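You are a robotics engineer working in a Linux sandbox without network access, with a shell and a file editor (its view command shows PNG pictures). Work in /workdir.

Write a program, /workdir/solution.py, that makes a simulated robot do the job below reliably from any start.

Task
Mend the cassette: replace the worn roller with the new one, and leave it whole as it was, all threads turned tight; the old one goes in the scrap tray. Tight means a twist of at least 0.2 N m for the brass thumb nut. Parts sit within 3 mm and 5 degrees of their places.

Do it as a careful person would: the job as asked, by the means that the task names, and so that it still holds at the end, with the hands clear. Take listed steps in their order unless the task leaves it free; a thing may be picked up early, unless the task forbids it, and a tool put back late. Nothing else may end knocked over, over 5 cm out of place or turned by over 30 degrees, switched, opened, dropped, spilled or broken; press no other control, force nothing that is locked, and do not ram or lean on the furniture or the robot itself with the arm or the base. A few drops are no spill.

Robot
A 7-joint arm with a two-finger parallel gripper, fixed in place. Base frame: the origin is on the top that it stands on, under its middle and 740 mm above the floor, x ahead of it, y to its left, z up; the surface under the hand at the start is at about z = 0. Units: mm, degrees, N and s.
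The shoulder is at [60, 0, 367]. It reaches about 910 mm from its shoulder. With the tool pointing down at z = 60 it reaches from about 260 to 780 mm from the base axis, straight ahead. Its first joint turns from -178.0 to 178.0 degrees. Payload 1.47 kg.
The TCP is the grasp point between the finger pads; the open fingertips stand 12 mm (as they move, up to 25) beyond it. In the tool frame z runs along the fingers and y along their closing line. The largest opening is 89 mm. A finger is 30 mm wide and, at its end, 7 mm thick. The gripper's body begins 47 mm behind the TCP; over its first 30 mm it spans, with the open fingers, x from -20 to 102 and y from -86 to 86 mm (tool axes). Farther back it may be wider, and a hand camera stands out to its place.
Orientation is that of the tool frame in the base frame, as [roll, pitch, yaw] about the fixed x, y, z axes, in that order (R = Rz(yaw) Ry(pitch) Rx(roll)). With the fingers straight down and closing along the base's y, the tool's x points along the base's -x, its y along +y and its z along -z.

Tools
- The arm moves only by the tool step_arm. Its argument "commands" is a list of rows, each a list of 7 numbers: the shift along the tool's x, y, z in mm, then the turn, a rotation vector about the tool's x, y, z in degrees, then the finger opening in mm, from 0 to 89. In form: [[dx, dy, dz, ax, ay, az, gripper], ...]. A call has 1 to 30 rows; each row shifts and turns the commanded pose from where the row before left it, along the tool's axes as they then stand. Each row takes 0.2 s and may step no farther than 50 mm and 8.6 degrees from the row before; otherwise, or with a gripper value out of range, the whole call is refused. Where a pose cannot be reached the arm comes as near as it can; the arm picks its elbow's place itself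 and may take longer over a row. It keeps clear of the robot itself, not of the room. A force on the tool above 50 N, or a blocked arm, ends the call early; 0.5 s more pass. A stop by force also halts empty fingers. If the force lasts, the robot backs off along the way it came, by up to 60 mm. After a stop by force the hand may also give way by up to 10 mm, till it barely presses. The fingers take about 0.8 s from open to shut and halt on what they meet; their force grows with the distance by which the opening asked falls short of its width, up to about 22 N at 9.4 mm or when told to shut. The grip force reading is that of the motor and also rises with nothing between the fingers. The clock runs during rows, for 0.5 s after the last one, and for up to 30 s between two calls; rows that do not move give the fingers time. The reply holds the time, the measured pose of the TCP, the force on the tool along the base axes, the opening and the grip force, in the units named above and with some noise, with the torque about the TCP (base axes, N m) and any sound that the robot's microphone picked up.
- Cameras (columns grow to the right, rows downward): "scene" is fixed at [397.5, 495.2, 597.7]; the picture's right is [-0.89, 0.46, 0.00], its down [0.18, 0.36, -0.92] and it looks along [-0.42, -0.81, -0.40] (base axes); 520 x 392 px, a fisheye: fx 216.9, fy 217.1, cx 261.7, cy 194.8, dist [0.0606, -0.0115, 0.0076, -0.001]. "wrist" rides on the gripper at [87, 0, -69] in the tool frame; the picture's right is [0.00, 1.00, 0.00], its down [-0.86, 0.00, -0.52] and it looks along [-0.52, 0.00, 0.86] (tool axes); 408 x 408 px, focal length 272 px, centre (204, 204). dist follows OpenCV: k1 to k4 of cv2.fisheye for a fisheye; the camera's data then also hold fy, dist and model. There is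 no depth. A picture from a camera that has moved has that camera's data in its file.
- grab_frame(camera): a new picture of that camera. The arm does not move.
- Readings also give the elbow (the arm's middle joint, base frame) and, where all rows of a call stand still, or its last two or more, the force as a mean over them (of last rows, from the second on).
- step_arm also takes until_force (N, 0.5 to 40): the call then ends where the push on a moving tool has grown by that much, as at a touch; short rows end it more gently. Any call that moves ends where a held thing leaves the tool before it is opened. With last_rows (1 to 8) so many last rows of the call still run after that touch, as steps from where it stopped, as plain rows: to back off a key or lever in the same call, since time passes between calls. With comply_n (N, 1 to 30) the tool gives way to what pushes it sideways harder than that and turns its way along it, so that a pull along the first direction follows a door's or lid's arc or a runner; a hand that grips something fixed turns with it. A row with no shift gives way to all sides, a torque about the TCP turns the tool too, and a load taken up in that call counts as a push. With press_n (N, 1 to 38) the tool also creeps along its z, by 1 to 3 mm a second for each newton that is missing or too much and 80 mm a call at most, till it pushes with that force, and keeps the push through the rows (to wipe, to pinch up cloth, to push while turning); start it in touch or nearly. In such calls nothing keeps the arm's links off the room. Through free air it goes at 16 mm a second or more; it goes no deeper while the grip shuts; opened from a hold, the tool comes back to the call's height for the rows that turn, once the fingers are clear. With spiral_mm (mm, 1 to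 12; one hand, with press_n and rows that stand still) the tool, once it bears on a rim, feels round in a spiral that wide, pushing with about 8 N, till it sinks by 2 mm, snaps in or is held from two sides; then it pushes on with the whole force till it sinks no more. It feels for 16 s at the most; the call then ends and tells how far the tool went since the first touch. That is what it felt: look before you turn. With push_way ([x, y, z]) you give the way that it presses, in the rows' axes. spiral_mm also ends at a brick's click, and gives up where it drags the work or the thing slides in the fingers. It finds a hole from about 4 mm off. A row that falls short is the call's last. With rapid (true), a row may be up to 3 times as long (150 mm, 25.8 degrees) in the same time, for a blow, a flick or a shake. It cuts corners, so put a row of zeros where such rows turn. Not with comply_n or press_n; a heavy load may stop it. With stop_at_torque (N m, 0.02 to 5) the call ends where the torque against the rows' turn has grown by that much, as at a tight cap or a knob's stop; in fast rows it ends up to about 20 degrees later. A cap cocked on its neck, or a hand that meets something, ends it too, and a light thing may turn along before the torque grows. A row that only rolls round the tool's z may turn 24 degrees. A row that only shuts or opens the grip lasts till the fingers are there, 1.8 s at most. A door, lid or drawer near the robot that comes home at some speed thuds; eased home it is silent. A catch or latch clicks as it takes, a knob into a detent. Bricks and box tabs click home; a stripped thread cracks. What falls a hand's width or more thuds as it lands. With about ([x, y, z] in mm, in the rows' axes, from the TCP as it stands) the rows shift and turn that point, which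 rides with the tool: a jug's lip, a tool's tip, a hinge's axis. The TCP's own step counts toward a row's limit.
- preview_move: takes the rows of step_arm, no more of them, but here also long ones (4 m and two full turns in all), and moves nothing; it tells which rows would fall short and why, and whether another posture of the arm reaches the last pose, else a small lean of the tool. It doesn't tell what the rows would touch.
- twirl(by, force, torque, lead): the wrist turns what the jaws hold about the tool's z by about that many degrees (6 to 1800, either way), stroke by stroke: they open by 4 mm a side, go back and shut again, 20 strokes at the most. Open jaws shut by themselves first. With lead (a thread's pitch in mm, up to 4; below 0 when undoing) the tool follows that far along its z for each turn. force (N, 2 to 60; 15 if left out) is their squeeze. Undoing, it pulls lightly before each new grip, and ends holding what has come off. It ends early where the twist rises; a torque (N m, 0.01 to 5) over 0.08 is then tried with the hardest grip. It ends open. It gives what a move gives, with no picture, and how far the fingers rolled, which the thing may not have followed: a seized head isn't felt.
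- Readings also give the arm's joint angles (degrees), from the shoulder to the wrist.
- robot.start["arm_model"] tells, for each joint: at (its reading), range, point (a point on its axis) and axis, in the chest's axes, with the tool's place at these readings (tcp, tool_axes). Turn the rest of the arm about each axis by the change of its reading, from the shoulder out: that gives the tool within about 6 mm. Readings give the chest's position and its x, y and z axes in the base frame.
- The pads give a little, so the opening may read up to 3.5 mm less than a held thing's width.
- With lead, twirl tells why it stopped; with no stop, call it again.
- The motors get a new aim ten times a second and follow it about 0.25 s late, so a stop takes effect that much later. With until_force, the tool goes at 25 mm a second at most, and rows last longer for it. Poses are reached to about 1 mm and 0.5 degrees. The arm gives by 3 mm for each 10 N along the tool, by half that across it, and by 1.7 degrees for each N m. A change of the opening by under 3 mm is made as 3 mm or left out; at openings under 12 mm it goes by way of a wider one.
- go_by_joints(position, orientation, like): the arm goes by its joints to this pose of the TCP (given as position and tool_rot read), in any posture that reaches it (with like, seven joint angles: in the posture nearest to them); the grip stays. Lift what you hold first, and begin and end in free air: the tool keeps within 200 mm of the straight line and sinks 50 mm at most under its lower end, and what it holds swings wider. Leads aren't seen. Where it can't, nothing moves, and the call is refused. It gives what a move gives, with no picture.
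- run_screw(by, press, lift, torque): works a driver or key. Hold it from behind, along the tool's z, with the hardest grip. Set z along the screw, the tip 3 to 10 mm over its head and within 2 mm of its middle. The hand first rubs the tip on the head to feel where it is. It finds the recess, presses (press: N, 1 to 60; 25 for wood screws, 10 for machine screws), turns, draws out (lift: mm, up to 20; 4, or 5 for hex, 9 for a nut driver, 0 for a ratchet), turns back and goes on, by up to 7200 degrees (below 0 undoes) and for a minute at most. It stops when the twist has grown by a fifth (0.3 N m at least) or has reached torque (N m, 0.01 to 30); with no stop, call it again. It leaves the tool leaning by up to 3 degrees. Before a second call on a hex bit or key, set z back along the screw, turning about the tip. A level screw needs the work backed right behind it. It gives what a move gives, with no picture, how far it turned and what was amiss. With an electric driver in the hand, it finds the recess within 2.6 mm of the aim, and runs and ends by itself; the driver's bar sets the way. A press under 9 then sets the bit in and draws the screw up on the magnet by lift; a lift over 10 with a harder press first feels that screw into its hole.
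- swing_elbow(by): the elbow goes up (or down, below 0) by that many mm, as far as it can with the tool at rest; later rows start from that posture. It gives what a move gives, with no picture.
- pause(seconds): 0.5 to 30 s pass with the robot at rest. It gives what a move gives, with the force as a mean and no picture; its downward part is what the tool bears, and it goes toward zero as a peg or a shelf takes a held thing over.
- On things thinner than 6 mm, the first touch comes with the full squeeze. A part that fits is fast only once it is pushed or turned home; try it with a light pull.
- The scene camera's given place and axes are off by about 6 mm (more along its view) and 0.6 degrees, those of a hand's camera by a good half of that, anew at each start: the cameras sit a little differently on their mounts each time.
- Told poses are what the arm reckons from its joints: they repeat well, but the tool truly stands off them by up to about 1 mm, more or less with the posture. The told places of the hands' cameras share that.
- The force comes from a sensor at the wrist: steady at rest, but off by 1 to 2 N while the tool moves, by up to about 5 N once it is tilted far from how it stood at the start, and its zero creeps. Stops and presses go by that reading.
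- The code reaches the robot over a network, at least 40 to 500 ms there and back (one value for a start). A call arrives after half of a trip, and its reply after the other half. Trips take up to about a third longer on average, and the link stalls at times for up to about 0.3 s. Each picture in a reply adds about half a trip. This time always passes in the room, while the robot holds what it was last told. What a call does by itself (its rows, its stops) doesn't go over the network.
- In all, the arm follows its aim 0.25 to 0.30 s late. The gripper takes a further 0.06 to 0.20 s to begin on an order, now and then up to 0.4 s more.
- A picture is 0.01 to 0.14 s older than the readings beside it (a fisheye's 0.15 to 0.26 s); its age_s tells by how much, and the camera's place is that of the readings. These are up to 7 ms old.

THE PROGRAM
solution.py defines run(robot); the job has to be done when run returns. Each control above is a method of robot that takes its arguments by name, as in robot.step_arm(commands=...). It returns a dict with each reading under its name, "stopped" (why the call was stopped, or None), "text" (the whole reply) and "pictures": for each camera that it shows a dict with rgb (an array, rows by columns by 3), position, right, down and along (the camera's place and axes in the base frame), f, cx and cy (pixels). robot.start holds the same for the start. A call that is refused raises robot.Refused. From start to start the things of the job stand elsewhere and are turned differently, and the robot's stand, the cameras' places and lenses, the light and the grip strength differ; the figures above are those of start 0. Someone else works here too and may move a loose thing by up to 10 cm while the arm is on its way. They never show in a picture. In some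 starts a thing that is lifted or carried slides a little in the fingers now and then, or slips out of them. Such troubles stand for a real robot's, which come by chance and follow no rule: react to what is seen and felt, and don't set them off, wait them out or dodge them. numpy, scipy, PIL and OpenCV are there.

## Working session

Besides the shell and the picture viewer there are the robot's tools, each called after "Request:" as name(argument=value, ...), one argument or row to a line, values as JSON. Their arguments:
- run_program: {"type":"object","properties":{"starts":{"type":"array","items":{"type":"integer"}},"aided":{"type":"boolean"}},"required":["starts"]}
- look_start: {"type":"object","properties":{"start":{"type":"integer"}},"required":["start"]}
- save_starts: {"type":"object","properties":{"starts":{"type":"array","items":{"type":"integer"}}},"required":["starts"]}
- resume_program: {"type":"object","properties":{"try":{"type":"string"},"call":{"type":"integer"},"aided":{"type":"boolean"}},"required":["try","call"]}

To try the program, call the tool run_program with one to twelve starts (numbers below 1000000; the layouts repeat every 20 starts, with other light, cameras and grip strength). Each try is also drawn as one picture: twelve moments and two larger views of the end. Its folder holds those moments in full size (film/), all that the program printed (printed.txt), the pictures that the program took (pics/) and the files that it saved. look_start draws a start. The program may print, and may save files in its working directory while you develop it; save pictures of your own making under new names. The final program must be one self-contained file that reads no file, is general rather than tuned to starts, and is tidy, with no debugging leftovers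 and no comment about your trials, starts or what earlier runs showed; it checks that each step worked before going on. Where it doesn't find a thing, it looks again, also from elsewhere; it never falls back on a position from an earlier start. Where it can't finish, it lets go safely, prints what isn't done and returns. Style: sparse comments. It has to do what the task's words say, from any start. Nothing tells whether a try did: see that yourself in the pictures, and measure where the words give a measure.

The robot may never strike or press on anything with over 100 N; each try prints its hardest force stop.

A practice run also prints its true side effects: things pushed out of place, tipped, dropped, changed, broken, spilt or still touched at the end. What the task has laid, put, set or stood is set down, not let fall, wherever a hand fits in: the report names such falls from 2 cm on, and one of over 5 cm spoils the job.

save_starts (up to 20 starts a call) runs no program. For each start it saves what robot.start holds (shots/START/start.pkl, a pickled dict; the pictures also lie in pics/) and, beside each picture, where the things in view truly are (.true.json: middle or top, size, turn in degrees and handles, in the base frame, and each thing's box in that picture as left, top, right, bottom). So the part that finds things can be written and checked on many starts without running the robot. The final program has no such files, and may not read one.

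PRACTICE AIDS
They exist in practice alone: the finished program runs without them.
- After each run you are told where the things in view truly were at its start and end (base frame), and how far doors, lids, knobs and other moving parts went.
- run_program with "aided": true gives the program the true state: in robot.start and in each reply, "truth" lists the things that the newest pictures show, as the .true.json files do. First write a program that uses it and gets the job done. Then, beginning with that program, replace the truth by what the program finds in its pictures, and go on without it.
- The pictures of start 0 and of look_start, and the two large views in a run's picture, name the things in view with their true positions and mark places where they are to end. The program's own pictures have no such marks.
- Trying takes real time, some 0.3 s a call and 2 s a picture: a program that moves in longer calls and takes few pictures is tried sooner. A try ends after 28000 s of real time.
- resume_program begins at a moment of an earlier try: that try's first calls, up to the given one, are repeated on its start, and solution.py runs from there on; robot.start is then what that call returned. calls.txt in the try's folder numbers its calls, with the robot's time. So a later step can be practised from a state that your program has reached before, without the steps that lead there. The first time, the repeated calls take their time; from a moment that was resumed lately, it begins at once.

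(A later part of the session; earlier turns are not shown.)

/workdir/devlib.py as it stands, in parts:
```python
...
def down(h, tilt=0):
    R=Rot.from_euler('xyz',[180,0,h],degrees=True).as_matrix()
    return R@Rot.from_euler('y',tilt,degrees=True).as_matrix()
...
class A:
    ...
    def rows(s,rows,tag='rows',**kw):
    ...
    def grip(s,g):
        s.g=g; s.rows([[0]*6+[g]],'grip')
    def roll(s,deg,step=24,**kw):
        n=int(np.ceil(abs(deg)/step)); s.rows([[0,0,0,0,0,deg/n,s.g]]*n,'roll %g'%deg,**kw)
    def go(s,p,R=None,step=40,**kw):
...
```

```bash
cd /workdir; d=$(ls -d runs/* | tail -1); echo $d; cat $d/printed.txt | cut -c1-600  
```

```text
runs/009_start12
roll -150 t 667.6 [297.7, 189.8, 116.0] [179.9, 0.1, 18.3] F [-0.3, 0.1, -0.1] M [-0.02, -0.03, 0.02] w 38.4 0.0 j7 21.1  
go [297.5 190.2  85.5] t 668.6 [297.5, 190.0, 85.7] [179.9, 0.1, 18.1] F [-0.1, 0.6, 0.4] M [-0.09, 0.0, 0.02] w 38.4 0.1 j7 18.4  
   truth [('brass ', [298.0, 190.0, 64.0], 26.0, 0)]
TQ 0.15 time: 682.3 | position: [297.3, 190.2, 85.2] | tool_rot: [179.9, 0.0, 10.2] | wrist_force: [-0.2, 0.1, 0.1] | mean force: [-0.13, 0.11, 0.04] | moment: [-0.02, -0.02, 0.01] | width: 41.2 | grip_force: 0.1 | joint angles: [46.8, 6.4, -7.1, 162.2, 3.4, 11.5, 26.1] | fingers rolled: 1.0 | strokes: 2 | stopped: the twist at the wrist rose to the torque asked for
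   truth [('brass ', [298.0, 190.0, 64.0], 26.0, 0)]
TQ 0.25 time: 691.7 | position: [297.4, 190.3, 85.0] | tool_rot: [180.0, -0.1, -79.5] | wrist_force: [-0.1, 0.3, 0.1] | mean force: [-0.29, 0.5, 0.26] | moment: [-0.04, 0.0, 0.01] | width: 41.2 | grip_force: 0.0 | joint angles: [51.7, 6.6, -11.4, 162.1, 6.1, 11.5, 113.9] | fingers rolled: 90.0 | strokes: 2
   truth [('brass ', [298.0, 190.0, 64.0], 26.0, 0)]
TQ 0.3 time: 709.5 | position: [297.6, 190.2, 84.5] | tool_rot: [-179.9, -0.1, -109.4] | wrist_force: [-0.3, 0.2, 0.0] | mean force: [-0.21, 0.13, 0.02] | moment: [-0.02, -0.03, 0.01] | width: 41.2 | grip_force: 0.0 | joint angles: [55.9, 6.9, -15.0, 162.1, 8.3, 11.5, 142.3] | fingers rolled: 90.0 | strokes: 2
   truth [('brass ', [298.0, 190.0, 64.0], 25.0, 0)]
TQ 0.4 time: 725.7 | position: [297.7, 190.1, 84.8] | tool_rot: [-179.9, -0.4, -139.5] | wrist_force: [-0.4, 0.1, 0.3] | mean force: [-0.28, 0.18, 0.23] | moment: [-0.01, -0.03, 0.02] | width: 41.2 | grip_force: 0.0 | joint angles: [83.1, 9.1, -38.2, 161.0, 24.8, 13.4, 160.5] | fingers rolled: 90.0 | strokes: 2
   truth [('brass ', [298.0, 190.0, 64.0], 25.0, 0)]
TQ 0.6 time: 749.3 | position: [296.9, 190.8, 84.0] | tool_rot: [179.9, 0.0, -109.1] | wrist_force: [-0.1, 0.3, -0.1] | mean force: [0.07, 0.32, -0.18] | moment: [-0.03, 0.0, 0.01] | width: 41.2 | grip_force: 0.1 | joint angles: [73.0, 8.0, -29.4, 161.6, 19.5, 12.1, 133.9] | fingers rolled: 90.0 | strokes: 2
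   truth [('brass ', [298.0, 190.0, 64.0], 25.0, 0)]
grip t 751.1 [297.7, 190.4, 84.1] [179.9, 0.0, -109.2] F [0.52, -0.16, 0.43] M [-0.02, 0.01, -0.12] w 26.7 20.6 j7 133.9  
roll -1.5 t 752.1 [297.7, 190.3, 84.1] [179.9, 0.0, -108.4] F [-0.4, 0.3, 0.5] M [-0.04, -0.03, -0.23] w 26.7 21.4 j7 133.1  
roll -1.5 t 753.1 [297.7, 190.3, 84.1] [179.9, 0.0, -106.9] F [0.0, 0.5, 0.4] M [-0.02, -0.04, -0.25] w 26.7 20.6 j7 131.8  
roll -1.5 t 754.1 [297.7, 190.3, 84.0] [179.9, 0.0, -105.0] F [-0.9, 0.2, 0.2] M [-0.06, -0.13, -0.15] w 26.7 20.9 j7 130.1  
roll -1.5 t 755.1 [297.7, 190.3, 84.0] [179.9, 0.0, -103.6] F [-0.6, 0.5, 0.2] M [-0.01, -0.15, -0.18] w 26.7 20.8 j7 128.8  
roll -1.5 t 756.1 [297.7, 190.3, 84.0] [179.9, 0.0, -102.2] F [-0.2, 1.0, 0.2] M [-0.03, -0.16, -0.17] w 26.7 20.5 j7 127.6  
roll -1.5 t 757.1 [297.7, 190.3, 84.0] [179.9, 0.0, -100.6] F [0.4, 0.4, 0.2] M [-0.01, -0.15, -0.14] w 26.7 20.6 j7 126.2  
roll -1.5 t 758.1 [297.7, 190.3, 84.0] [179.9, 0.0, -99.2] F [0.4, 0.1, 0.4] M [-0.03, 0.04, -0.09] w 26.7 21.0 j7 124.9  
roll -1.5 t 759.0 [297.7, 190.3, 84.0] [179.9, 0.0, -97.4] F [-0.9, -0.2, 1.4] M [-0.05, 0.1, -0.02] w 26.7 21.0 j7 123.3  
roll -1.5 t 760.0 [297.7, 190.3, 84.0] [-180.0, 0.0, -95.9] F [-0.5, 0.1, 1.0] M [-0.05, 0.1, 0.01] w 26.7 21.0 j7 121.9  
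roll -1.5 t 761.0 [297.7, 190.3, 84.0] [-180.0, 0.0, -94.5] F [-0.4, 0.2, 0.1] M [0.04, -0.03, -0.01] w 26.7 20.4 j7 120.6  
roll -1.5 t 762.0 [297.7, 190.3, 84.0] [-180.0, 0.0, -93.0] F [-0.2, 0.4, 0.6] M [0.0, 0.0, -0.02] w 26.7 20.6 j7 119.2  
roll -1.5 t 763.0 [297.7, 190.3, 84.0] [-180.0, 0.0, -91.5] F [0.2, 0.2, 0.2] M [0.02, -0.02, -0.01] w 26.7 21.0 j7 117.8  
   truth [('brass ', [298.0, 190.0, 64.0], 41.0, 0)]
grip t 764.6 [297.7, 190.3, 83.9] [179.9, 0.0, -91.5] F [-0.23, 0.18, 0.28] M [-0.03, -0.01, 0.01] w 37.9 0.0 j7 117.8  
UNDO time: 772.4 | position: [297.7, 190.3, 84.2] | tool_rot: [179.8, 0.4, -1.2] | wrist_force: [-0.2, 0.2, 0.2] | mean force: [-0.31, 0.23, 0.15] | moment: [-0.02, -0.01, 0.02] | width: 41.2 | grip_force: 0.0 | joint angles: [44.3, 6.7, -4.9, 161.9, 3.2, 11.9, 37.5] | fingers rolled: -90.0 | strokes: 2
   truth [('brass ', [298.0, 190.0, 64.0], 131.0, 0)]
UNDO time: 780.7 | position: [297.8, 190.2, 84.5] | tool_rot: [-179.9, 0.3, 88.8] | wrist_force: [-0.2, 0.1, 0.0] | mean force: [-0.16, 0.09, 0.04] | moment: [0.0, -0.02, 0.01] | width: 41.2 | grip_force: 0.0 | joint angles: [28.4, 6.7, 8.9, 162.0, -5.9, 11.7, -45.8] | fingers rolled: -90.0 | strokes: 2
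   truth [('brass ', [298.0, 190.0, 65.0], -138.0, 0)]
```

```bash
cd /workdir; cat > solution.py <<'EOF'
import sys; sys.path.insert(0,'/workdir')
from devlib import *
def run(robot):
    a=A(robot,38)
    a.show=lambda tag='':None
    nuts=[t for t in robot.start['truth'] if t['name'].startswith('brass')]
    nuts.sort(key=lambda t:np.hypot(*t['centre'][:2]))
    c=np.array(nuts[0]['centre']); az=np.degrees(np.arctan2(c[1],c[0]))
    def yaw(tag):
        r=robot.grab_frame(camera='wrist')
        t=min((t for t in r['truth'] if t['name'].startswith('brass')),key=lambda t:np.linalg.norm(np.array(t['centre'])-c))
        print(tag,'nut turned',(nuts[0]['yaw']-t['yaw'])%360,'grip',a.r['grip_force'],'w',a.r['width'],'F',a.r['wrist_force'],'M',a.r['moment'],(a.r['stopped'] or '')[:80])
    a.go(a.p+[0,0,30]); a.go([c[0],c[1],300],down(az+130)); a.go([c[0],c[1],100]); a.go([c[0],c[1],85.3])
    a.grip(0); ms=[]
    for k in range(22):
        a.roll(2); ms.append((a.r['moment'][2],a.r['width']))
    print(ms); yaw('steps')
    a.roll(60,step=2); yaw('10deg/s')
    a.roll(60,step=8); yaw('40deg/s')
    a.roll(96,step=24); yaw('120deg/s')
    a.grip(38); a.roll(-240); a.grip(0)
    a.rows([[0,3,0,0,0,0,0]]); print(a.r['wrist_force'],a.r['width'])
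    a.rows([[0,0,0,0,0,4,0]]*15,about=[0,-3,0]); yaw('side load')
    a.rows([[0,-3,0,0,0,0,0]]); 
    a.rows([[0,0,0,0,0,s,0] for s in (20,-8)*6]); yaw('jerks')
    a.grip(38); a.grip(0); ms=[]
    for k in range(12):
        a.roll(-2); ms.append((a.r['moment'][2],a.r['width']))
    print(ms); yaw('undo')
    a.grip(38); a.go(a.p+[0,0,40])
EOF
```

```text
(no output)
```

Request:
run_program(
  starts=[0,1,6,8,13,14],
  aided=true,
)

```text
start 0: the program ran to its end; ended at 69 s after 60 calls; force stops 0; side effects: none; picture: runs/010_start0/film.png
truly, at the start (base frame, mm): roller middle [608.0, 212.0, 44.0], turned -135.0 degrees; roller middle [552.0, 155.0, 44.0], turned -135.0 degrees; roller middle [497.0, -184.0, 27.0], turned -41.0 degrees; roller middle [410.0, 14.0, 44.0], turned -135.0 degrees; keeper bar middle [487.0, 136.0, 54.0], turned -135.0 degrees; keeper bar middle [532.0, 90.0, 54.0], turned -135.0 degrees; brass thumb nut middle [487.0, 136.0, 64.0], turned -135.0 degrees; brass thumb nut middle [532.0, 90.0, 64.0], turned -135.0 degrees; worn roller middle [467.0, 71.0, 44.0], turned -135.0 degrees; scrap tray top [707.0, 339.0, 4.0], turned -135.0 degrees
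truly, at the end (base frame, mm): roller middle [608.0, 212.0, 44.0], turned -135.0 degrees; roller middle [552.0, 155.0, 44.0], turned -135.0 degrees; roller middle [410.0, 14.0, 44.0], turned -135.0 degrees; keeper bar middle [487.0, 136.0, 54.0], turned -135.0 degrees; keeper bar middle [532.0, 90.0, 54.0], turned -135.0 degrees; brass thumb nut middle [487.0, 136.0, 64.0], turned -152.0 degrees; brass thumb nut middle [532.0, 90.0, 64.0], turned -135.0 degrees; worn roller middle [467.0, 71.0, 44.0], turned -135.0 degrees; leaflet middle [755.0, -5.0, 133.0], turned -140.0 degrees; roller stand middle [276.0, -64.0, 20.0], turned -135.0 degrees; scrap tray middle [707.0, 339.0, 20.0], turned -135.0 degrees
[(0.04, 27.2), (0.08, 27.2), (0.22, 27.2), (0.28, 27.2), (0.29, 27.2), (0.24, 27.2), (0.24, 27.2), (0.18, 27.6), (0.22, 27.6), (0.2, 27.6), (0.14, 27.6), (0.11, 27.6), (0.14, 27.6), (0.11, 27.2), (0.08, 27.2), (0.03, 27.2), (0.08, 26.8), (0.2, 26.8), (0.21, 26.8), (0.26, 26.8), (0.27, 27.2), (0.23, 27.2)]
steps nut turned 11.0 grip 21.5 w 27.2 F [-1.0, -0.5, 0.4] M [-0.01, 0.1, 0.23] 
10deg/s nut turned 12.0 grip 22.3 w 27.2 F [0.8, 1.0, -0.1] M [0.0, -0.06, 0.23] 
40deg/s nut turned 12.0 grip 21.7 w 27.2 F [-0.6, -0.2, -0.2] M [-0.04, -0.06, 0.29] 
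120deg/s nut turned 13.0 grip 21.7 w 27.6 F [0.1, 1.8, 0.5] M [0.1, 0.1, 0.12] 
[-3.5, -2.1, 2.1] 27.6
side load nut turned 14.0 grip 22.0 w 27.2 F [-5.2, 0.0, 0.1] M [-0.01, 0.01, 0.22] 
jerks nut turned 29.0 grip 21.9 w 27.2 F [2.3, 0.7, -5.8] M [-0.03, -0.08, -0.12] 
[(-0.1, 27.2), (-0.07, 26.8), (-0.16, 26.8), (-0.25, 26.8), (-0.35, 26.8), (-0.28, 26.8), (-0.27, 26.8), (-0.34, 26.8), (-0.25, 26.8), (-0.17, 26.8), (-0.14, 26.8), (-0.09, 26.8)]
undo nut turned 17.0 grip 21.2 w 26.8 F [-1.2, -2.2, -6.4] M [0.07, -0.01, -0.09]

start 1: the program ran to its end; ended at 79 s after 60 calls; force stops 0; side effects: none; picture: runs/010_start1/film.png
truly, at the start (base frame, mm): roller middle [280.0, 580.0, 44.0], turned -90.0 degrees; roller middle [280.0, 500.0, 44.0], turned -90.0 degrees; roller middle [338.0, 153.0, 27.0], turned 135.0 degrees; roller middle [280.0, 300.0, 44.0], turned -90.0 degrees; keeper bar middle [248.0, 440.0, 54.0], turned -90.0 degrees; keeper bar middle [312.0, 440.0, 54.0], turned -90.0 degrees; brass thumb nut middle [248.0, 440.0, 64.0], turned -90.0 degrees; brass thumb nut middle [312.0, 440.0, 64.0], turned -90.0 degrees; worn roller middle [280.0, 380.0, 44.0], turned -90.0 degrees; scrap tray top [260.0, 740.0, 4.0], turned -90.0 degrees; roller stand middle [240.0, 150.0, 20.0], turned -90.0 degrees; leaflet middle [529.0, 458.0, 133.0], turned -81.0 degrees
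truly, at the end (base frame, mm): roller middle [280.0, 580.0, 44.0], turned -90.0 degrees; roller middle [280.0, 500.0, 44.0], turned -90.0 degrees; roller middle [338.0, 153.0, 27.0], turned 135.0 degrees; roller middle [280.0, 300.0, 44.0], turned -90.0 degrees; keeper bar middle [248.0, 440.0, 54.0], turned -90.0 degrees; keeper bar middle [312.0, 440.0, 54.0], turned -90.0 degrees; brass thumb nut middle [248.0, 440.0, 64.0], turned -99.0 degrees; brass thumb nut middle [312.0, 440.0, 64.0], turned -90.0 degrees; worn roller middle [280.0, 380.0, 44.0], turned -90.0 degrees; scrap tray top [260.0, 740.0, 4.0], turned -90.0 degrees; leaflet middle [529.0, 458.0, 133.0], turned -81.0 degrees; roller stand middle [240.0, 150.0, 20.0], turned -90.0 degrees; scrap tray middle [260.0, 740.0, 20.0], turned -90.0 degrees
[(0.11, 27.2), (0.14, 27.2), (0.16, 27.2), (0.21, 27.2), (0.21, 27.2), (0.2, 27.2), (0.18, 27.5), (0.17, 27.5), (0.12, 27.5), (0.13, 27.5), (0.1, 27.5), (0.1, 27.5), (0.05, 27.2), (0.03, 27.2), (0.01, 26.9), (0.08, 26.9), (0.14, 26.9), (0.19, 26.9), (0.22, 26.9), (0.24, 27.2), (0.19, 27.2), (0.2, 27.2)]
steps nut turned 9.0 grip 20.8 w 27.2 F [-0.5, -0.6, 0.2] M [0.08, -0.03, 0.2] 
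10deg/s nut turned 10.0 grip 21.1 w 27.2 F [0.3, -0.4, 0.0] M [0.06, 0.04, 0.13] 
40deg/s nut turned 10.0 grip 21.0 w 27.2 F [0.4, -1.3, 0.1] M [0.03, -0.03, 0.19] 
120deg/s nut turned 10.0 grip 20.9 w 27.5 F [0.2, 1.9, 2.3] M [-0.03, 0.03, 0.03] 
[-1.5, -5.0, 3.3] 27.5
side load nut turned 10.0 grip 21.1 w 27.5 F [-3.6, -2.6, 0.3] M [-0.03, -0.01, 0.16] 
jerks nut turned 10.0 grip 20.8 w 26.9 F [0.3, 1.4, 0.1] M [0.02, -0.04, -0.27] 
[(-0.26, 27.2), (-0.14, 27.2), (-0.2, 27.2), (-0.18, 27.5), (-0.16, 27.5), (-0.1, 27.5), (-0.07, 27.5), (-0.04, 27.5), (-0.08, 27.5), (0.0, 27.2), (-0.03, 27.2), (0.04, 26.9)]
undo nut turned 9.0 grip 21.0 w 26.9 F [-0.7, 0.5, -0.1] M [-0.03, -0.08, 0.04]

start 6: the program ran to its end; ended at 68 s after 60 calls; force stops 0; side effects: none; picture: runs/010_start6/film.png
truly, at the start (base frame, mm): roller middle [220.0, 330.0, 44.0], turned 0.0 degrees; roller middle [300.0, 330.0, 44.0], turned 0.0 degrees; roller middle [546.0, 444.0, 27.0], turned -134.0 degrees; roller middle [500.0, 330.0, 44.0], turned 0.0 degrees; keeper bar middle [360.0, 298.0, 54.0], turned 0.0 degrees; keeper bar middle [360.0, 362.0, 54.0], turned 0.0 degrees; brass thumb nut middle [360.0, 298.0, 64.0], turned 0.0 degrees; brass thumb nut middle [360.0, 362.0, 64.0], turned 0.0 degrees; worn roller middle [420.0, 330.0, 44.0], turned 0.0 degrees; scrap tray top [60.0, 310.0, 4.0], turned 0.0 degrees; scrap tray middle [60.0, 310.0, 20.0], turned 0.0 degrees; leaflet middle [240.0, 555.0, 133.0], turned 17.0 degrees
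truly, at the end (base frame, mm): roller middle [220.0, 330.0, 44.0], turned 0.0 degrees; roller middle [300.0, 330.0, 44.0], turned 0.0 degrees; roller middle [546.0, 444.0, 27.0], turned -134.0 degrees; roller middle [500.0, 330.0, 44.0], turned 0.0 degrees; keeper bar middle [360.0, 298.0, 54.0], turned 0.0 degrees; keeper bar middle [360.0, 362.0, 54.0], turned 0.0 degrees; brass thumb nut middle [360.0, 298.0, 64.0], turned -7.0 degrees; brass thumb nut middle [360.0, 362.0, 64.0], turned 0.0 degrees; worn roller middle [420.0, 330.0, 44.0], turned 0.0 degrees; scrap tray top [60.0, 310.0, 4.0], turned 0.0 degrees; leaflet middle [240.0, 555.0, 133.0], turned 17.0 degrees; roller stand middle [650.0, 290.0, 20.0], turned 0.0 degrees; scrap tray middle [60.0, 310.0, 20.0], turned 0.0 degrees
[(0.04, 26.6), (0.04, 26.6), (0.09, 26.6), (0.12, 26.6), (0.19, 26.3), (0.22, 26.6), (0.19, 26.6), (0.28, 26.6), (0.33, 26.6), (0.29, 26.6), (0.28, 27.4), (0.2, 27.4), (0.25, 27.4), (0.2, 27.8), (0.2, 27.8), (0.16, 27.8), (0.14, 27.8), (0.09, 27.8), (0.06, 27.4), (0.05, 27.4), (-0.01, 27.4), (0.06, 26.6)]
steps nut turned 12.0 grip 28.2 w 26.6 F [-0.1, 0.1, 0.2] M [0.03, -0.02, 0.06] 
10deg/s nut turned 12.0 grip 28.2 w 26.6 F [-0.1, 0.2, 0.2] M [-0.01, 0.02, -0.1] 
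40deg/s nut turned 13.0 grip 27.8 w 26.6 F [-0.3, 0.7, 0.2] M [-0.01, 0.05, -0.02] 
120deg/s nut turned 13.0 grip 27.8 w 26.6 F [0.8, -0.1, -0.1] M [0.04, 0.11, 0.21] 
[-1.8, -3.8, 2.3] 26.6
side load nut turned 13.0 grip 28.1 w 26.6 F [-4.4, -0.5, 0.1] M [0.0, 0.14, 0.22] 
jerks nut turned 14.0 grip 28.2 w 27.8 F [-0.2, 1.0, 0.1] M [-0.01, -0.01, -0.17] 
[(-0.11, 27.8), (-0.1, 27.8), (-0.06, 27.4), (-0.05, 27.4), (0.02, 27.4), (-0.07, 26.6), (-0.13, 26.3), (-0.15, 26.6), (-0.31, 26.6), (-0.31, 26.6), (-0.27, 26.6), (-0.23, 26.6)]
undo nut turned 7.0 grip 27.7 w 26.6 F [-0.2, 0.5, 0.2] M [-0.08, -0.05, -0.23]

start 8: the program ran to its end; ended at 82 s after 60 calls; force stops 0; side effects: none; picture: runs/010_start8/film.png
truly, at the start (base frame, mm): roller middle [280.0, 480.0, 44.0], turned -90.0 degrees; roller middle [280.0, 400.0, 44.0], turned -90.0 degrees; roller middle [427.0, 33.0, 27.0], turned -2.0 degrees; roller middle [280.0, 200.0, 44.0], turned -90.0 degrees; keeper bar middle [248.0, 340.0, 54.0], turned -90.0 degrees; keeper bar middle [312.0, 340.0, 54.0], turned -90.0 degrees; brass thumb nut middle [248.0, 340.0, 64.0], turned -90.0 degrees; brass thumb nut middle [312.0, 340.0, 64.0], turned -90.0 degrees; worn roller middle [280.0, 280.0, 44.0], turned -90.0 degrees; scrap tray top [260.0, 640.0, 4.0], turned -90.0 degrees; leaflet middle [498.0, 420.0, 133.0], turned -84.0 degrees; roller stand middle [240.0, 50.0, 20.0], turned -90.0 degrees; scrap tray middle [260.0, 640.0, 20.0], turned -90.0 degrees
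truly, at the end (base frame, mm): roller middle [280.0, 480.0, 44.0], turned -90.0 degrees; roller middle [280.0, 400.0, 44.0], turned -90.0 degrees; roller middle [280.0, 200.0, 44.0], turned -90.0 degrees; keeper bar middle [248.0, 340.0, 54.0], turned -90.0 degrees; keeper bar middle [312.0, 340.0, 54.0], turned -90.0 degrees; brass thumb nut middle [248.0, 340.0, 64.0], turned -82.0 degrees; brass thumb nut middle [312.0, 340.0, 64.0], turned -90.0 degrees; worn roller middle [280.0, 280.0, 44.0], turned -90.0 degrees; scrap tray top [260.0, 640.0, 4.0], turned -90.0 degrees; leaflet middle [498.0, 420.0, 133.0], turned -84.0 degrees; roller stand middle [240.0, 50.0, 20.0], turned -90.0 degrees; scrap tray middle [260.0, 640.0, 20.0], turned -90.0 degrees
[(0.11, 27.7), (0.09, 27.7), (0.21, 27.7), (0.15, 27.7), (0.17, 27.7), (0.15, 27.7), (0.05, 27.7), (0.05, 27.4), (0.08, 27.4), (0.03, 27.4), (-0.06, 26.6), (0.09, 26.6), (0.14, 26.6), (0.25, 26.6), (0.25, 26.6), (0.27, 26.6), (0.35, 27.4), (0.3, 27.4), (0.26, 27.4), (0.22, 27.7), (0.19, 27.7), (0.18, 27.7)]
steps nut turned 11.0 grip 27.6 w 27.7 F [-0.1, -0.1, 0.4] M [-0.05, 0.06, 0.18] 
10deg/s nut turned 12.0 grip 28.1 w 27.7 F [0.0, -0.4, -0.3] M [0.0, 0.07, 0.14] 
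40deg/s nut turned 13.0 grip 28.6 w 27.7 F [2.9, 0.4, 1.0] M [0.0, 0.01, 0.13] 
120deg/s nut turned 13.0 grip 27.8 w 27.7 F [-0.5, -0.5, 0.4] M [0.01, 0.05, 0.07] 
[0.0, -6.4, 2.9] 27.7
side load nut turned 13.0 grip 28.3 w 27.7 F [-4.3, -1.4, 0.0] M [-0.05, -0.04, 0.12] 
jerks nut turned 13.0 grip 28.0 w 26.6 F [0.3, 0.4, -0.2] M [0.03, -0.03, -0.15] 
[(-0.16, 26.6), (-0.33, 26.6), (-0.27, 26.6), (-0.25, 26.6), (-0.19, 26.6), (-0.17, 26.6), (-0.13, 26.6), (-0.02, 26.6), (-0.03, 26.6), (-0.02, 26.6), (-0.03, 26.6), (-0.01, 26.6)]
undo nut turned 352.0 grip 27.9 w 26.6 F [0.6, 0.0, 0.0] M [-0.02, 0.05, -0.01]

start 13: the program ran to its end; ended at 67 s after 60 calls; force stops 0; side effects: none; picture: runs/010_start13/film.png
truly, at the start (base frame, mm): roller middle [270.0, 330.0, 44.0], turned 0.0 degrees; roller middle [350.0, 330.0, 44.0], turned 0.0 degrees; roller middle [510.0, 146.0, 27.0], turned -145.0 degrees; roller middle [550.0, 330.0, 44.0], turned 0.0 degrees; keeper bar middle [410.0, 298.0, 54.0], turned 0.0 degrees; keeper bar middle [410.0, 362.0, 54.0], turned 0.0 degrees; brass thumb nut middle [410.0, 298.0, 64.0], turned 0.0 degrees; brass thumb nut middle [410.0, 362.0, 64.0], turned 0.0 degrees; worn roller middle [470.0, 330.0, 44.0], turned 0.0 degrees; scrap tray top [110.0, 310.0, 4.0], turned 0.0 degrees; scrap tray middle [110.0, 310.0, 20.0], turned 0.0 degrees; leaflet middle [479.0, 583.0, 133.0], turned 1.0 degrees
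truly, at the end (base frame, mm): roller middle [270.0, 330.0, 44.0], turned 0.0 degrees; roller middle [350.0, 330.0, 44.0], turned 0.0 degrees; roller middle [510.0, 146.0, 27.0], turned -145.0 degrees; roller middle [550.0, 330.0, 44.0], turned 0.0 degrees; keeper bar middle [410.0, 298.0, 54.0], turned 0.0 degrees; keeper bar middle [410.0, 362.0, 54.0], turned 0.0 degrees; brass thumb nut middle [410.0, 298.0, 64.0], turned -11.0 degrees; brass thumb nut middle [410.0, 362.0, 64.0], turned 0.0 degrees; worn roller middle [470.0, 330.0, 44.0], turned 0.0 degrees; scrap tray top [110.0, 310.0, 4.0], turned 0.0 degrees; leaflet middle [479.0, 583.0, 133.0], turned 1.0 degrees; roller stand middle [700.0, 290.0, 20.0], turned 0.0 degrees; scrap tray middle [110.0, 310.0, 20.0], turned 0.0 degrees
[(0.13, 26.7), (0.14, 26.7), (0.2, 26.7), (0.15, 26.7), (0.22, 26.7), (0.27, 26.7), (0.28, 26.7), (0.35, 26.7), (0.37, 27.3), (0.28, 27.3), (0.27, 27.3), (0.27, 27.5), (0.2, 27.5), (0.21, 27.5), (0.19, 27.5), (0.18, 27.5), (0.14, 27.5), (0.06, 27.3), (0.07, 27.3), (0.01, 26.7), (0.12, 26.7), (0.19, 26.4)]
steps nut turned 13.0 grip 28.2 w 26.4 F [-0.3, 0.1, 0.6] M [-0.02, -0.05, 0.19] 
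10deg/s nut turned 14.0 grip 28.0 w 26.7 F [-0.4, 0.0, -0.2] M [0.04, -0.08, 0.14] 
40deg/s nut turned 14.0 grip 28.0 w 26.7 F [-1.0, -0.2, 0.0] M [0.02, -0.07, 0.12] 
120deg/s nut turned 14.0 grip 27.7 w 27.3 F [-0.8, -0.8, 0.6] M [0.01, -0.19, 0.3] 
[-4.1, -4.9, 3.2] 27.3
side load nut turned 15.0 grip 28.1 w 26.7 F [-3.5, -0.2, 0.4] M [-0.03, -0.04, 0.33] 
jerks nut turned 15.0 grip 28.0 w 27.5 F [-0.5, 0.6, 0.8] M [-0.04, -0.01, -0.22] 
[(-0.19, 27.5), (-0.18, 27.5), (-0.12, 27.5), (-0.11, 27.3), (0.0, 27.3), (0.03, 27.3), (-0.09, 26.7), (-0.17, 26.7), (-0.2, 26.7), (-0.33, 26.7), (-0.31, 26.7), (-0.31, 27.3)]
undo nut turned 11.0 grip 27.8 w 27.3 F [-0.5, 0.8, 0.4] M [0.05, -0.08, -0.31]

start 14: the program ran to its end; ended at 69 s after 60 calls; force stops 0; side effects: none; picture: runs/010_start14/film.png
truly, at the start (base frame, mm): roller middle [270.0, 280.0, 44.0], turned 0.0 degrees; roller middle [350.0, 280.0, 44.0], turned 0.0 degrees; roller middle [518.0, 381.0, 27.0], turned -147.0 degrees; roller middle [550.0, 280.0, 44.0], turned 0.0 degrees; keeper bar middle [410.0, 248.0, 54.0], turned 0.0 degrees; keeper bar middle [410.0, 312.0, 54.0], turned 0.0 degrees; brass thumb nut middle [410.0, 248.0, 64.0], turned 0.0 degrees; brass thumb nut middle [410.0, 312.0, 64.0], turned 0.0 degrees; worn roller middle [470.0, 280.0, 44.0], turned 0.0 degrees; scrap tray top [110.0, 260.0, 4.0], turned 0.0 degrees; leaflet middle [443.0, 574.0, 133.0], turned 0.0 degrees; roller stand middle [700.0, 240.0, 20.0], turned 0.0 degrees; scrap tray middle [110.0, 260.0, 20.0], turned 0.0 degrees
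truly, at the end (base frame, mm): roller middle [270.0, 280.0, 44.0], turned 0.0 degrees; roller middle [350.0, 280.0, 44.0], turned 0.0 degrees; roller middle [518.0, 381.0, 27.0], turned -147.0 degrees; roller middle [550.0, 280.0, 44.0], turned 0.0 degrees; keeper bar middle [410.0, 248.0, 54.0], turned 0.0 degrees; keeper bar middle [410.0, 312.0, 54.0], turned 0.0 degrees; brass thumb nut middle [410.0, 248.0, 64.0], turned -13.0 degrees; brass thumb nut middle [410.0, 312.0, 64.0], turned 0.0 degrees; worn roller middle [470.0, 280.0, 44.0], turned 0.0 degrees; scrap tray top [110.0, 260.0, 4.0], turned 0.0 degrees; roller stand middle [700.0, 240.0, 20.0], turned 0.0 degrees; scrap tray middle [110.0, 260.0, 20.0], turned 0.0 degrees; leaflet middle [443.0, 574.0, 133.0], turned 0.0 degrees
[(0.11, 26.6), (0.17, 26.6), (0.21, 26.6), (0.22, 26.6), (0.31, 26.6), (0.33, 27.4), (0.29, 27.4), (0.25, 27.4), (0.24, 27.7), (0.2, 27.7), (0.18, 27.7), (0.16, 27.7), (0.11, 27.7), (0.12, 27.7), (0.05, 27.4), (0.05, 27.4), (-0.03, 27.4), (0.06, 26.6), (0.13, 26.6), (0.24, 26.6), (0.29, 26.6), (0.34, 27.4)]
steps nut turned 12.0 grip 28.1 w 27.4 F [-0.1, -0.7, 0.6] M [0.01, 0.02, 0.34] 
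10deg/s nut turned 13.0 grip 27.9 w 27.4 F [0.4, -0.3, -0.1] M [0.11, 0.04, 0.29] 
40deg/s nut turned 14.0 grip 28.0 w 27.4 F [0.1, -0.5, 0.1] M [0.08, 0.0, 0.32] 
120deg/s nut turned 14.0 grip 27.8 w 27.7 F [-0.3, 0.5, 0.5] M [0.04, 0.03, 0.25] 
[-4.6, -4.5, 3.0] 27.7
side load nut turned 14.0 grip 27.7 w 27.4 F [-5.3, -0.6, 0.9] M [0.0, 0.1, 0.25] 
jerks nut turned 14.0 grip 28.3 w 27.4 F [-1.1, -1.1, 2.9] M [-0.11, -0.03, -0.17] 
[(-0.25, 27.7), (-0.15, 27.7), (-0.2, 27.7), (-0.16, 27.7), (-0.08, 27.7), (-0.12, 27.7), (-0.09, 27.4), (-0.01, 27.4), (0.02, 27.4), (-0.06, 26.6), (-0.13, 26.6), (-0.2, 26.6)]
undo nut turned 13.0 grip 27.6 w 26.6 F [-0.2, 0.1, 0.1] M [0.01, -0.06, -0.2]
```

```bash
cd /workdir; for d in $(ls -d runs/* | tail -6); do echo $d; cat $d/printed.txt | cut -c1-600; done  
```

```text
runs/010_start0
[(0.04, 27.2), (0.08, 27.2), (0.22, 27.2), (0.28, 27.2), (0.29, 27.2), (0.24, 27.2), (0.24, 27.2), (0.18, 27.6), (0.22, 27.6), (0.2, 27.6), (0.14, 27.6), (0.11, 27.6), (0.14, 27.6), (0.11, 27.2), (0.08, 27.2), (0.03, 27.2), (0.08, 26.8), (0.2, 26.8), (0.21, 26.8), (0.26, 26.8), (0.27, 27.2), (0.23, 27.2)]
steps nut turned 11.0 grip 21.5 w 27.2 F [-1.0, -0.5, 0.4] M [-0.01, 0.1, 0.23] 
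10deg/s nut turned 12.0 grip 22.3 w 27.2 F [0.8, 1.0, -0.1] M [0.0, -0.06, 0.23] 
40deg/s nut turned 12.0 grip 21.7 w 27.2 F [-0.6, -0.2, -0.2] M [-0.04, -0.06, 0.29] 
120deg/s nut turned 13.0 grip 21.7 w 27.6 F [0.1, 1.8, 0.5] M [0.1, 0.1, 0.12] 
[-3.5, -2.1, 2.1] 27.6
side load nut turned 14.0 grip 22.0 w 27.2 F [-5.2, 0.0, 0.1] M [-0.01, 0.01, 0.22] 
jerks nut turned 29.0 grip 21.9 w 27.2 F [2.3, 0.7, -5.8] M [-0.03, -0.08, -0.12] 
[(-0.1, 27.2), (-0.07, 26.8), (-0.16, 26.8), (-0.25, 26.8), (-0.35, 26.8), (-0.28, 26.8), (-0.27, 26.8), (-0.34, 26.8), (-0.25, 26.8), (-0.17, 26.8), (-0.14, 26.8), (-0.09, 26.8)]
undo nut turned 17.0 grip 21.2 w 26.8 F [-1.2, -2.2, -6.4] M [0.07, -0.01, -0.09] 
runs/010_start1
[(0.11, 27.2), (0.14, 27.2), (0.16, 27.2), (0.21, 27.2), (0.21, 27.2), (0.2, 27.2), (0.18, 27.5), (0.17, 27.5), (0.12, 27.5), (0.13, 27.5), (0.1, 27.5), (0.1, 27.5), (0.05, 27.2), (0.03, 27.2), (0.01, 26.9), (0.08, 26.9), (0.14, 26.9), (0.19, 26.9), (0.22, 26.9), (0.24, 27.2), (0.19, 27.2), (0.2, 27.2)]
steps nut turned 9.0 grip 20.8 w 27.2 F [-0.5, -0.6, 0.2] M [0.08, -0.03, 0.2] 
10deg/s nut turned 10.0 grip 21.1 w 27.2 F [0.3, -0.4, 0.0] M [0.06, 0.04, 0.13] 
40deg/s nut turned 10.0 grip 21.0 w 27.2 F [0.4, -1.3, 0.1] M [0.03, -0.03, 0.19] 
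120deg/s nut turned 10.0 grip 20.9 w 27.5 F [0.2, 1.9, 2.3] M [-0.03, 0.03, 0.03] 
[-1.5, -5.0, 3.3] 27.5
side load nut turned 10.0 grip 21.1 w 27.5 F [-3.6, -2.6, 0.3] M [-0.03, -0.01, 0.16] 
jerks nut turned 10.0 grip 20.8 w 26.9 F [0.3, 1.4, 0.1] M [0.02, -0.04, -0.27] 
[(-0.26, 27.2), (-0.14, 27.2), (-0.2, 27.2), (-0.18, 27.5), (-0.16, 27.5), (-0.1, 27.5), (-0.07, 27.5), (-0.04, 27.5), (-0.08, 27.5), (0.0, 27.2), (-0.03, 27.2), (0.04, 26.9)]
undo nut turned 9.0 grip 21.0 w 26.9 F [-0.7, 0.5, -0.1] M [-0.03, -0.08, 0.04] 
runs/010_start13
[(0.13, 26.7), (0.14, 26.7), (0.2, 26.7), (0.15, 26.7), (0.22, 26.7), (0.27, 26.7), (0.28, 26.7), (0.35, 26.7), (0.37, 27.3), (0.28, 27.3), (0.27, 27.3), (0.27, 27.5), (0.2, 27.5), (0.21, 27.5), (0.19, 27.5), (0.18, 27.5), (0.14, 27.5), (0.06, 27.3), (0.07, 27.3), (0.01, 26.7), (0.12, 26.7), (0.19, 26.4)]
steps nut turned 13.0 grip 28.2 w 26.4 F [-0.3, 0.1, 0.6] M [-0.02, -0.05, 0.19] 
10deg/s nut turned 14.0 grip 28.0 w 26.7 F [-0.4, 0.0, -0.2] M [0.04, -0.08, 0.14] 
40deg/s nut turned 14.0 grip 28.0 w 26.7 F [-1.0, -0.2, 0.0] M [0.02, -0.07, 0.12] 
120deg/s nut turned 14.0 grip 27.7 w 27.3 F [-0.8, -0.8, 0.6] M [0.01, -0.19, 0.3] 
[-4.1, -4.9, 3.2] 27.3
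side load nut turned 15.0 grip 28.1 w 26.7 F [-3.5, -0.2, 0.4] M [-0.03, -0.04, 0.33] 
jerks nut turned 15.0 grip 28.0 w 27.5 F [-0.5, 0.6, 0.8] M [-0.04, -0.01, -0.22] 
[(-0.19, 27.5), (-0.18, 27.5), (-0.12, 27.5), (-0.11, 27.3), (0.0, 27.3), (0.03, 27.3), (-0.09, 26.7), (-0.17, 26.7), (-0.2, 26.7), (-0.33, 26.7), (-0.31, 26.7), (-0.31, 27.3)]
undo nut turned 11.0 grip 27.8 w 27.3 F [-0.5, 0.8, 0.4] M [0.05, -0.08, -0.31] 
runs/010_start14
[(0.11, 26.6), (0.17, 26.6), (0.21, 26.6), (0.22, 26.6), (0.31, 26.6), (0.33, 27.4), (0.29, 27.4), (0.25, 27.4), (0.24, 27.7), (0.2, 27.7), (0.18, 27.7), (0.16, 27.7), (0.11, 27.7), (0.12, 27.7), (0.05, 27.4), (0.05, 27.4), (-0.03, 27.4), (0.06, 26.6), (0.13, 26.6), (0.24, 26.6), (0.29, 26.6), (0.34, 27.4)]
steps nut turned 12.0 grip 28.1 w 27.4 F [-0.1, -0.7, 0.6] M [0.01, 0.02, 0.34] 
10deg/s nut turned 13.0 grip 27.9 w 27.4 F [0.4, -0.3, -0.1] M [0.11, 0.04, 0.29] 
40deg/s nut turned 14.0 grip 28.0 w 27.4 F [0.1, -0.5, 0.1] M [0.08, 0.0, 0.32] 
120deg/s nut turned 14.0 grip 27.8 w 27.7 F [-0.3, 0.5, 0.5] M [0.04, 0.03, 0.25] 
[-4.6, -4.5, 3.0] 27.7
side load nut turned 14.0 grip 27.7 w 27.4 F [-5.3, -0.6, 0.9] M [0.0, 0.1, 0.25] 
jerks nut turned 14.0 grip 28.3 w 27.4 F [-1.1, -1.1, 2.9] M [-0.11, -0.03, -0.17] 
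[(-0.25, 27.7), (-0.15, 27.7), (-0.2, 27.7), (-0.16, 27.7), (-0.08, 27.7), (-0.12, 27.7), (-0.09, 27.4), (-0.01, 27.4), (0.02, 27.4), (-0.06, 26.6), (-0.13, 26.6), (-0.2, 26.6)]
undo nut turned 13.0 grip 27.6 w 26.6 F [-0.2, 0.1, 0.1] M [0.01, -0.06, -0.2] 
runs/010_start6
[(0.04, 26.6), (0.04, 26.6), (0.09, 26.6), (0.12, 26.6), (0.19, 26.3), (0.22, 26.6), (0.19, 26.6), (0.28, 26.6), (0.33, 26.6), (0.29, 26.6), (0.28, 27.4), (0.2, 27.4), (0.25, 27.4), (0.2, 27.8), (0.2, 27.8), (0.16, 27.8), (0.14, 27.8), (0.09, 27.8), (0.06, 27.4), (0.05, 27.4), (-0.01, 27.4), (0.06, 26.6)]
steps nut turned 12.0 grip 28.2 w 26.6 F [-0.1, 0.1, 0.2] M [0.03, -0.02, 0.06] 
10deg/s nut turned 12.0 grip 28.2 w 26.6 F [-0.1, 0.2, 0.2] M [-0.01, 0.02, -0.1] 
40deg/s nut turned 13.0 grip 27.8 w 26.6 F [-0.3, 0.7, 0.2] M [-0.01, 0.05, -0.02] 
120deg/s nut turned 13.0 grip 27.8 w 26.6 F [0.8, -0.1, -0.1] M [0.04, 0.11, 0.21] 
[-1.8, -3.8, 2.3] 26.6
side load nut turned 13.0 grip 28.1 w 26.6 F [-4.4, -0.5, 0.1] M [0.0, 0.14, 0.22] 
jerks nut turned 14.0 grip 28.2 w 27.8 F [-0.2, 1.0, 0.1] M [-0.01, -0.01, -0.17] 
[(-0.11, 27.8), (-0.1, 27.8), (-0.06, 27.4), (-0.05, 27.4), (0.02, 27.4), (-0.07, 26.6), (-0.13, 26.3), (-0.15, 26.6), (-0.31, 26.6), (-0.31, 26.6), (-0.27, 26.6), (-0.23, 26.6)]
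undo nut turned 7.0 grip 27.7 w 26.6 F [-0.2, 0.5, 0.2] M [-0.08, -0.05, -0.23] 
runs/010_start8
[(0.11, 27.7), (0.09, 27.7), (0.21, 27.7), (0.15, 27.7), (0.17, 27.7), (0.15, 27.7), (0.05, 27.7), (0.05, 27.4), (0.08, 27.4), (0.03, 27.4), (-0.06, 26.6), (0.09, 26.6), (0.14, 26.6), (0.25, 26.6), (0.25, 26.6), (0.27, 26.6), (0.35, 27.4), (0.3, 27.4), (0.26, 27.4), (0.22, 27.7), (0.19, 27.7), (0.18, 27.7)]
steps nut turned 11.0 grip 27.6 w 27.7 F [-0.1, -0.1, 0.4] M [-0.05, 0.06, 0.18] 
10deg/s nut turned 12.0 grip 28.1 w 27.7 F [0.0, -0.4, -0.3] M [0.0, 0.07, 0.14] 
40deg/s nut turned 13.0 grip 28.6 w 27.7 F [2.9, 0.4, 1.0] M [0.0, 0.01, 0.13] 
120deg/s nut turned 13.0 grip 27.8 w 27.7 F [-0.5, -0.5, 0.4] M [0.01, 0.05, 0.07] 
[0.0, -6.4, 2.9] 27.7
side load nut turned 13.0 grip 28.3 w 27.7 F [-4.3, -1.4, 0.0] M [-0.05, -0.04, 0.12] 
jerks nut turned 13.0 grip 28.0 w 26.6 F [0.3, 0.4, -0.2] M [0.03, -0.03, -0.15] 
[(-0.16, 26.6), (-0.33, 26.6), (-0.27, 26.6), (-0.25, 26.6), (-0.19, 26.6), (-0.17, 26.6), (-0.13, 26.6), (-0.02, 26.6), (-0.03, 26.6), (-0.02, 26.6), (-0.03, 26.6), (-0.01, 26.6)]
undo nut turned 352.0 grip 27.9 w 26.6 F [0.6, 0.0, 0.0] M [-0.02, 0.05, -0.01] 
```

```bash
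cd /workdir; python3 -c "
import pickle,numpy as np
from scipy.spatial.transform import Rotation as Rot
np.set_printoptions(precision=2,suppress=True)
for i in range(0,20,4):
    d=pickle.load(open(f'shots/{i}/start.pkl','rb')); w=d['pictures']['wrist']
    R=Rot.from_euler('xyz',d['tool_rot'],degrees=True).as_matrix()
    print(i,R.T@(w['position']-d['position']),R.T@w['right']*100,R.T@w['along']*100,d['arm_model']['at'])
"
cat > solution.py <<'EOF'
import sys; sys.path.insert(0,'/workdir')
from devlib import *
import pickle
def run(robot):
    a=A(robot,89); a.show=lambda tag='':None
    shots=[]
    def pic(tag):
        r=robot.grab_frame(camera='wrist'); shots.append((tag,r['pictures']['wrist'],{k:v for k,v in a.r.items() if k not in('pictures','text')},r['truth']))
    def turn_to(rel):
        d=rel-a.r['joint angles'][6]
        if abs(d)>1: a.roll(d)
    def move(p):
        a.go(p)
    a.go([a.p[0],a.p[1],420])
    for j in (-135,-45,45,135): turn_to(j); pic('start')
    T=[t for s in shots for t in s[3]]
    nuts={tuple(t['centre']) for t in T if t['name'].startswith('brass')}
    c=np.mean(list(nuts),0)
    turn_to(90); a.go([c[0],c[1],420])
    for j in (135,45,-45,-135): turn_to(j); pic('over')
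    a.go([c[0],c[1],170])
    for j in (-135,-45,45,135): turn_to(j); pic('cal')
    pickle.dump((robot.start,shots),open('shots.pkl','wb'))
EOF
```

```text
0 [ 86.5  -0.2 -70.1] [ -0.16 100.    -0.15] [-51.79   0.05  85.55] [53.58, -23.29, 6.85, 131.87, 2.87, 71.28, -121.04]
4 [ 86.58   0.1  -69.55] [ -0.04 100.     0.01] [-51.66  -0.02  85.63] [70.65, -11.67, 6.34, 129.67, 1.39, 61.93, -103.94]
8 [ 86.6   0.1 -69.8] [ -0.04 100.    -0.03] [-51.79  -0.    85.54] [45.23, -12.41, 6.02, 133.57, 1.49, 58.78, -129.68]
12 [ 86.7   -0.27 -69.5 ] [  0.07 100.    -0.11] [-51.66   0.12  85.63] [43.52, -29.33, 7.26, 142.52, 3.82, 66.69, -131.78]
16 [ 86.38   0.   -69.75] [ -0.05 100.     0.02] [-51.64  -0.03  85.63] [24.32, 3.11, 12.4, 113.84, -0.78, 63.06, -142.98]
```

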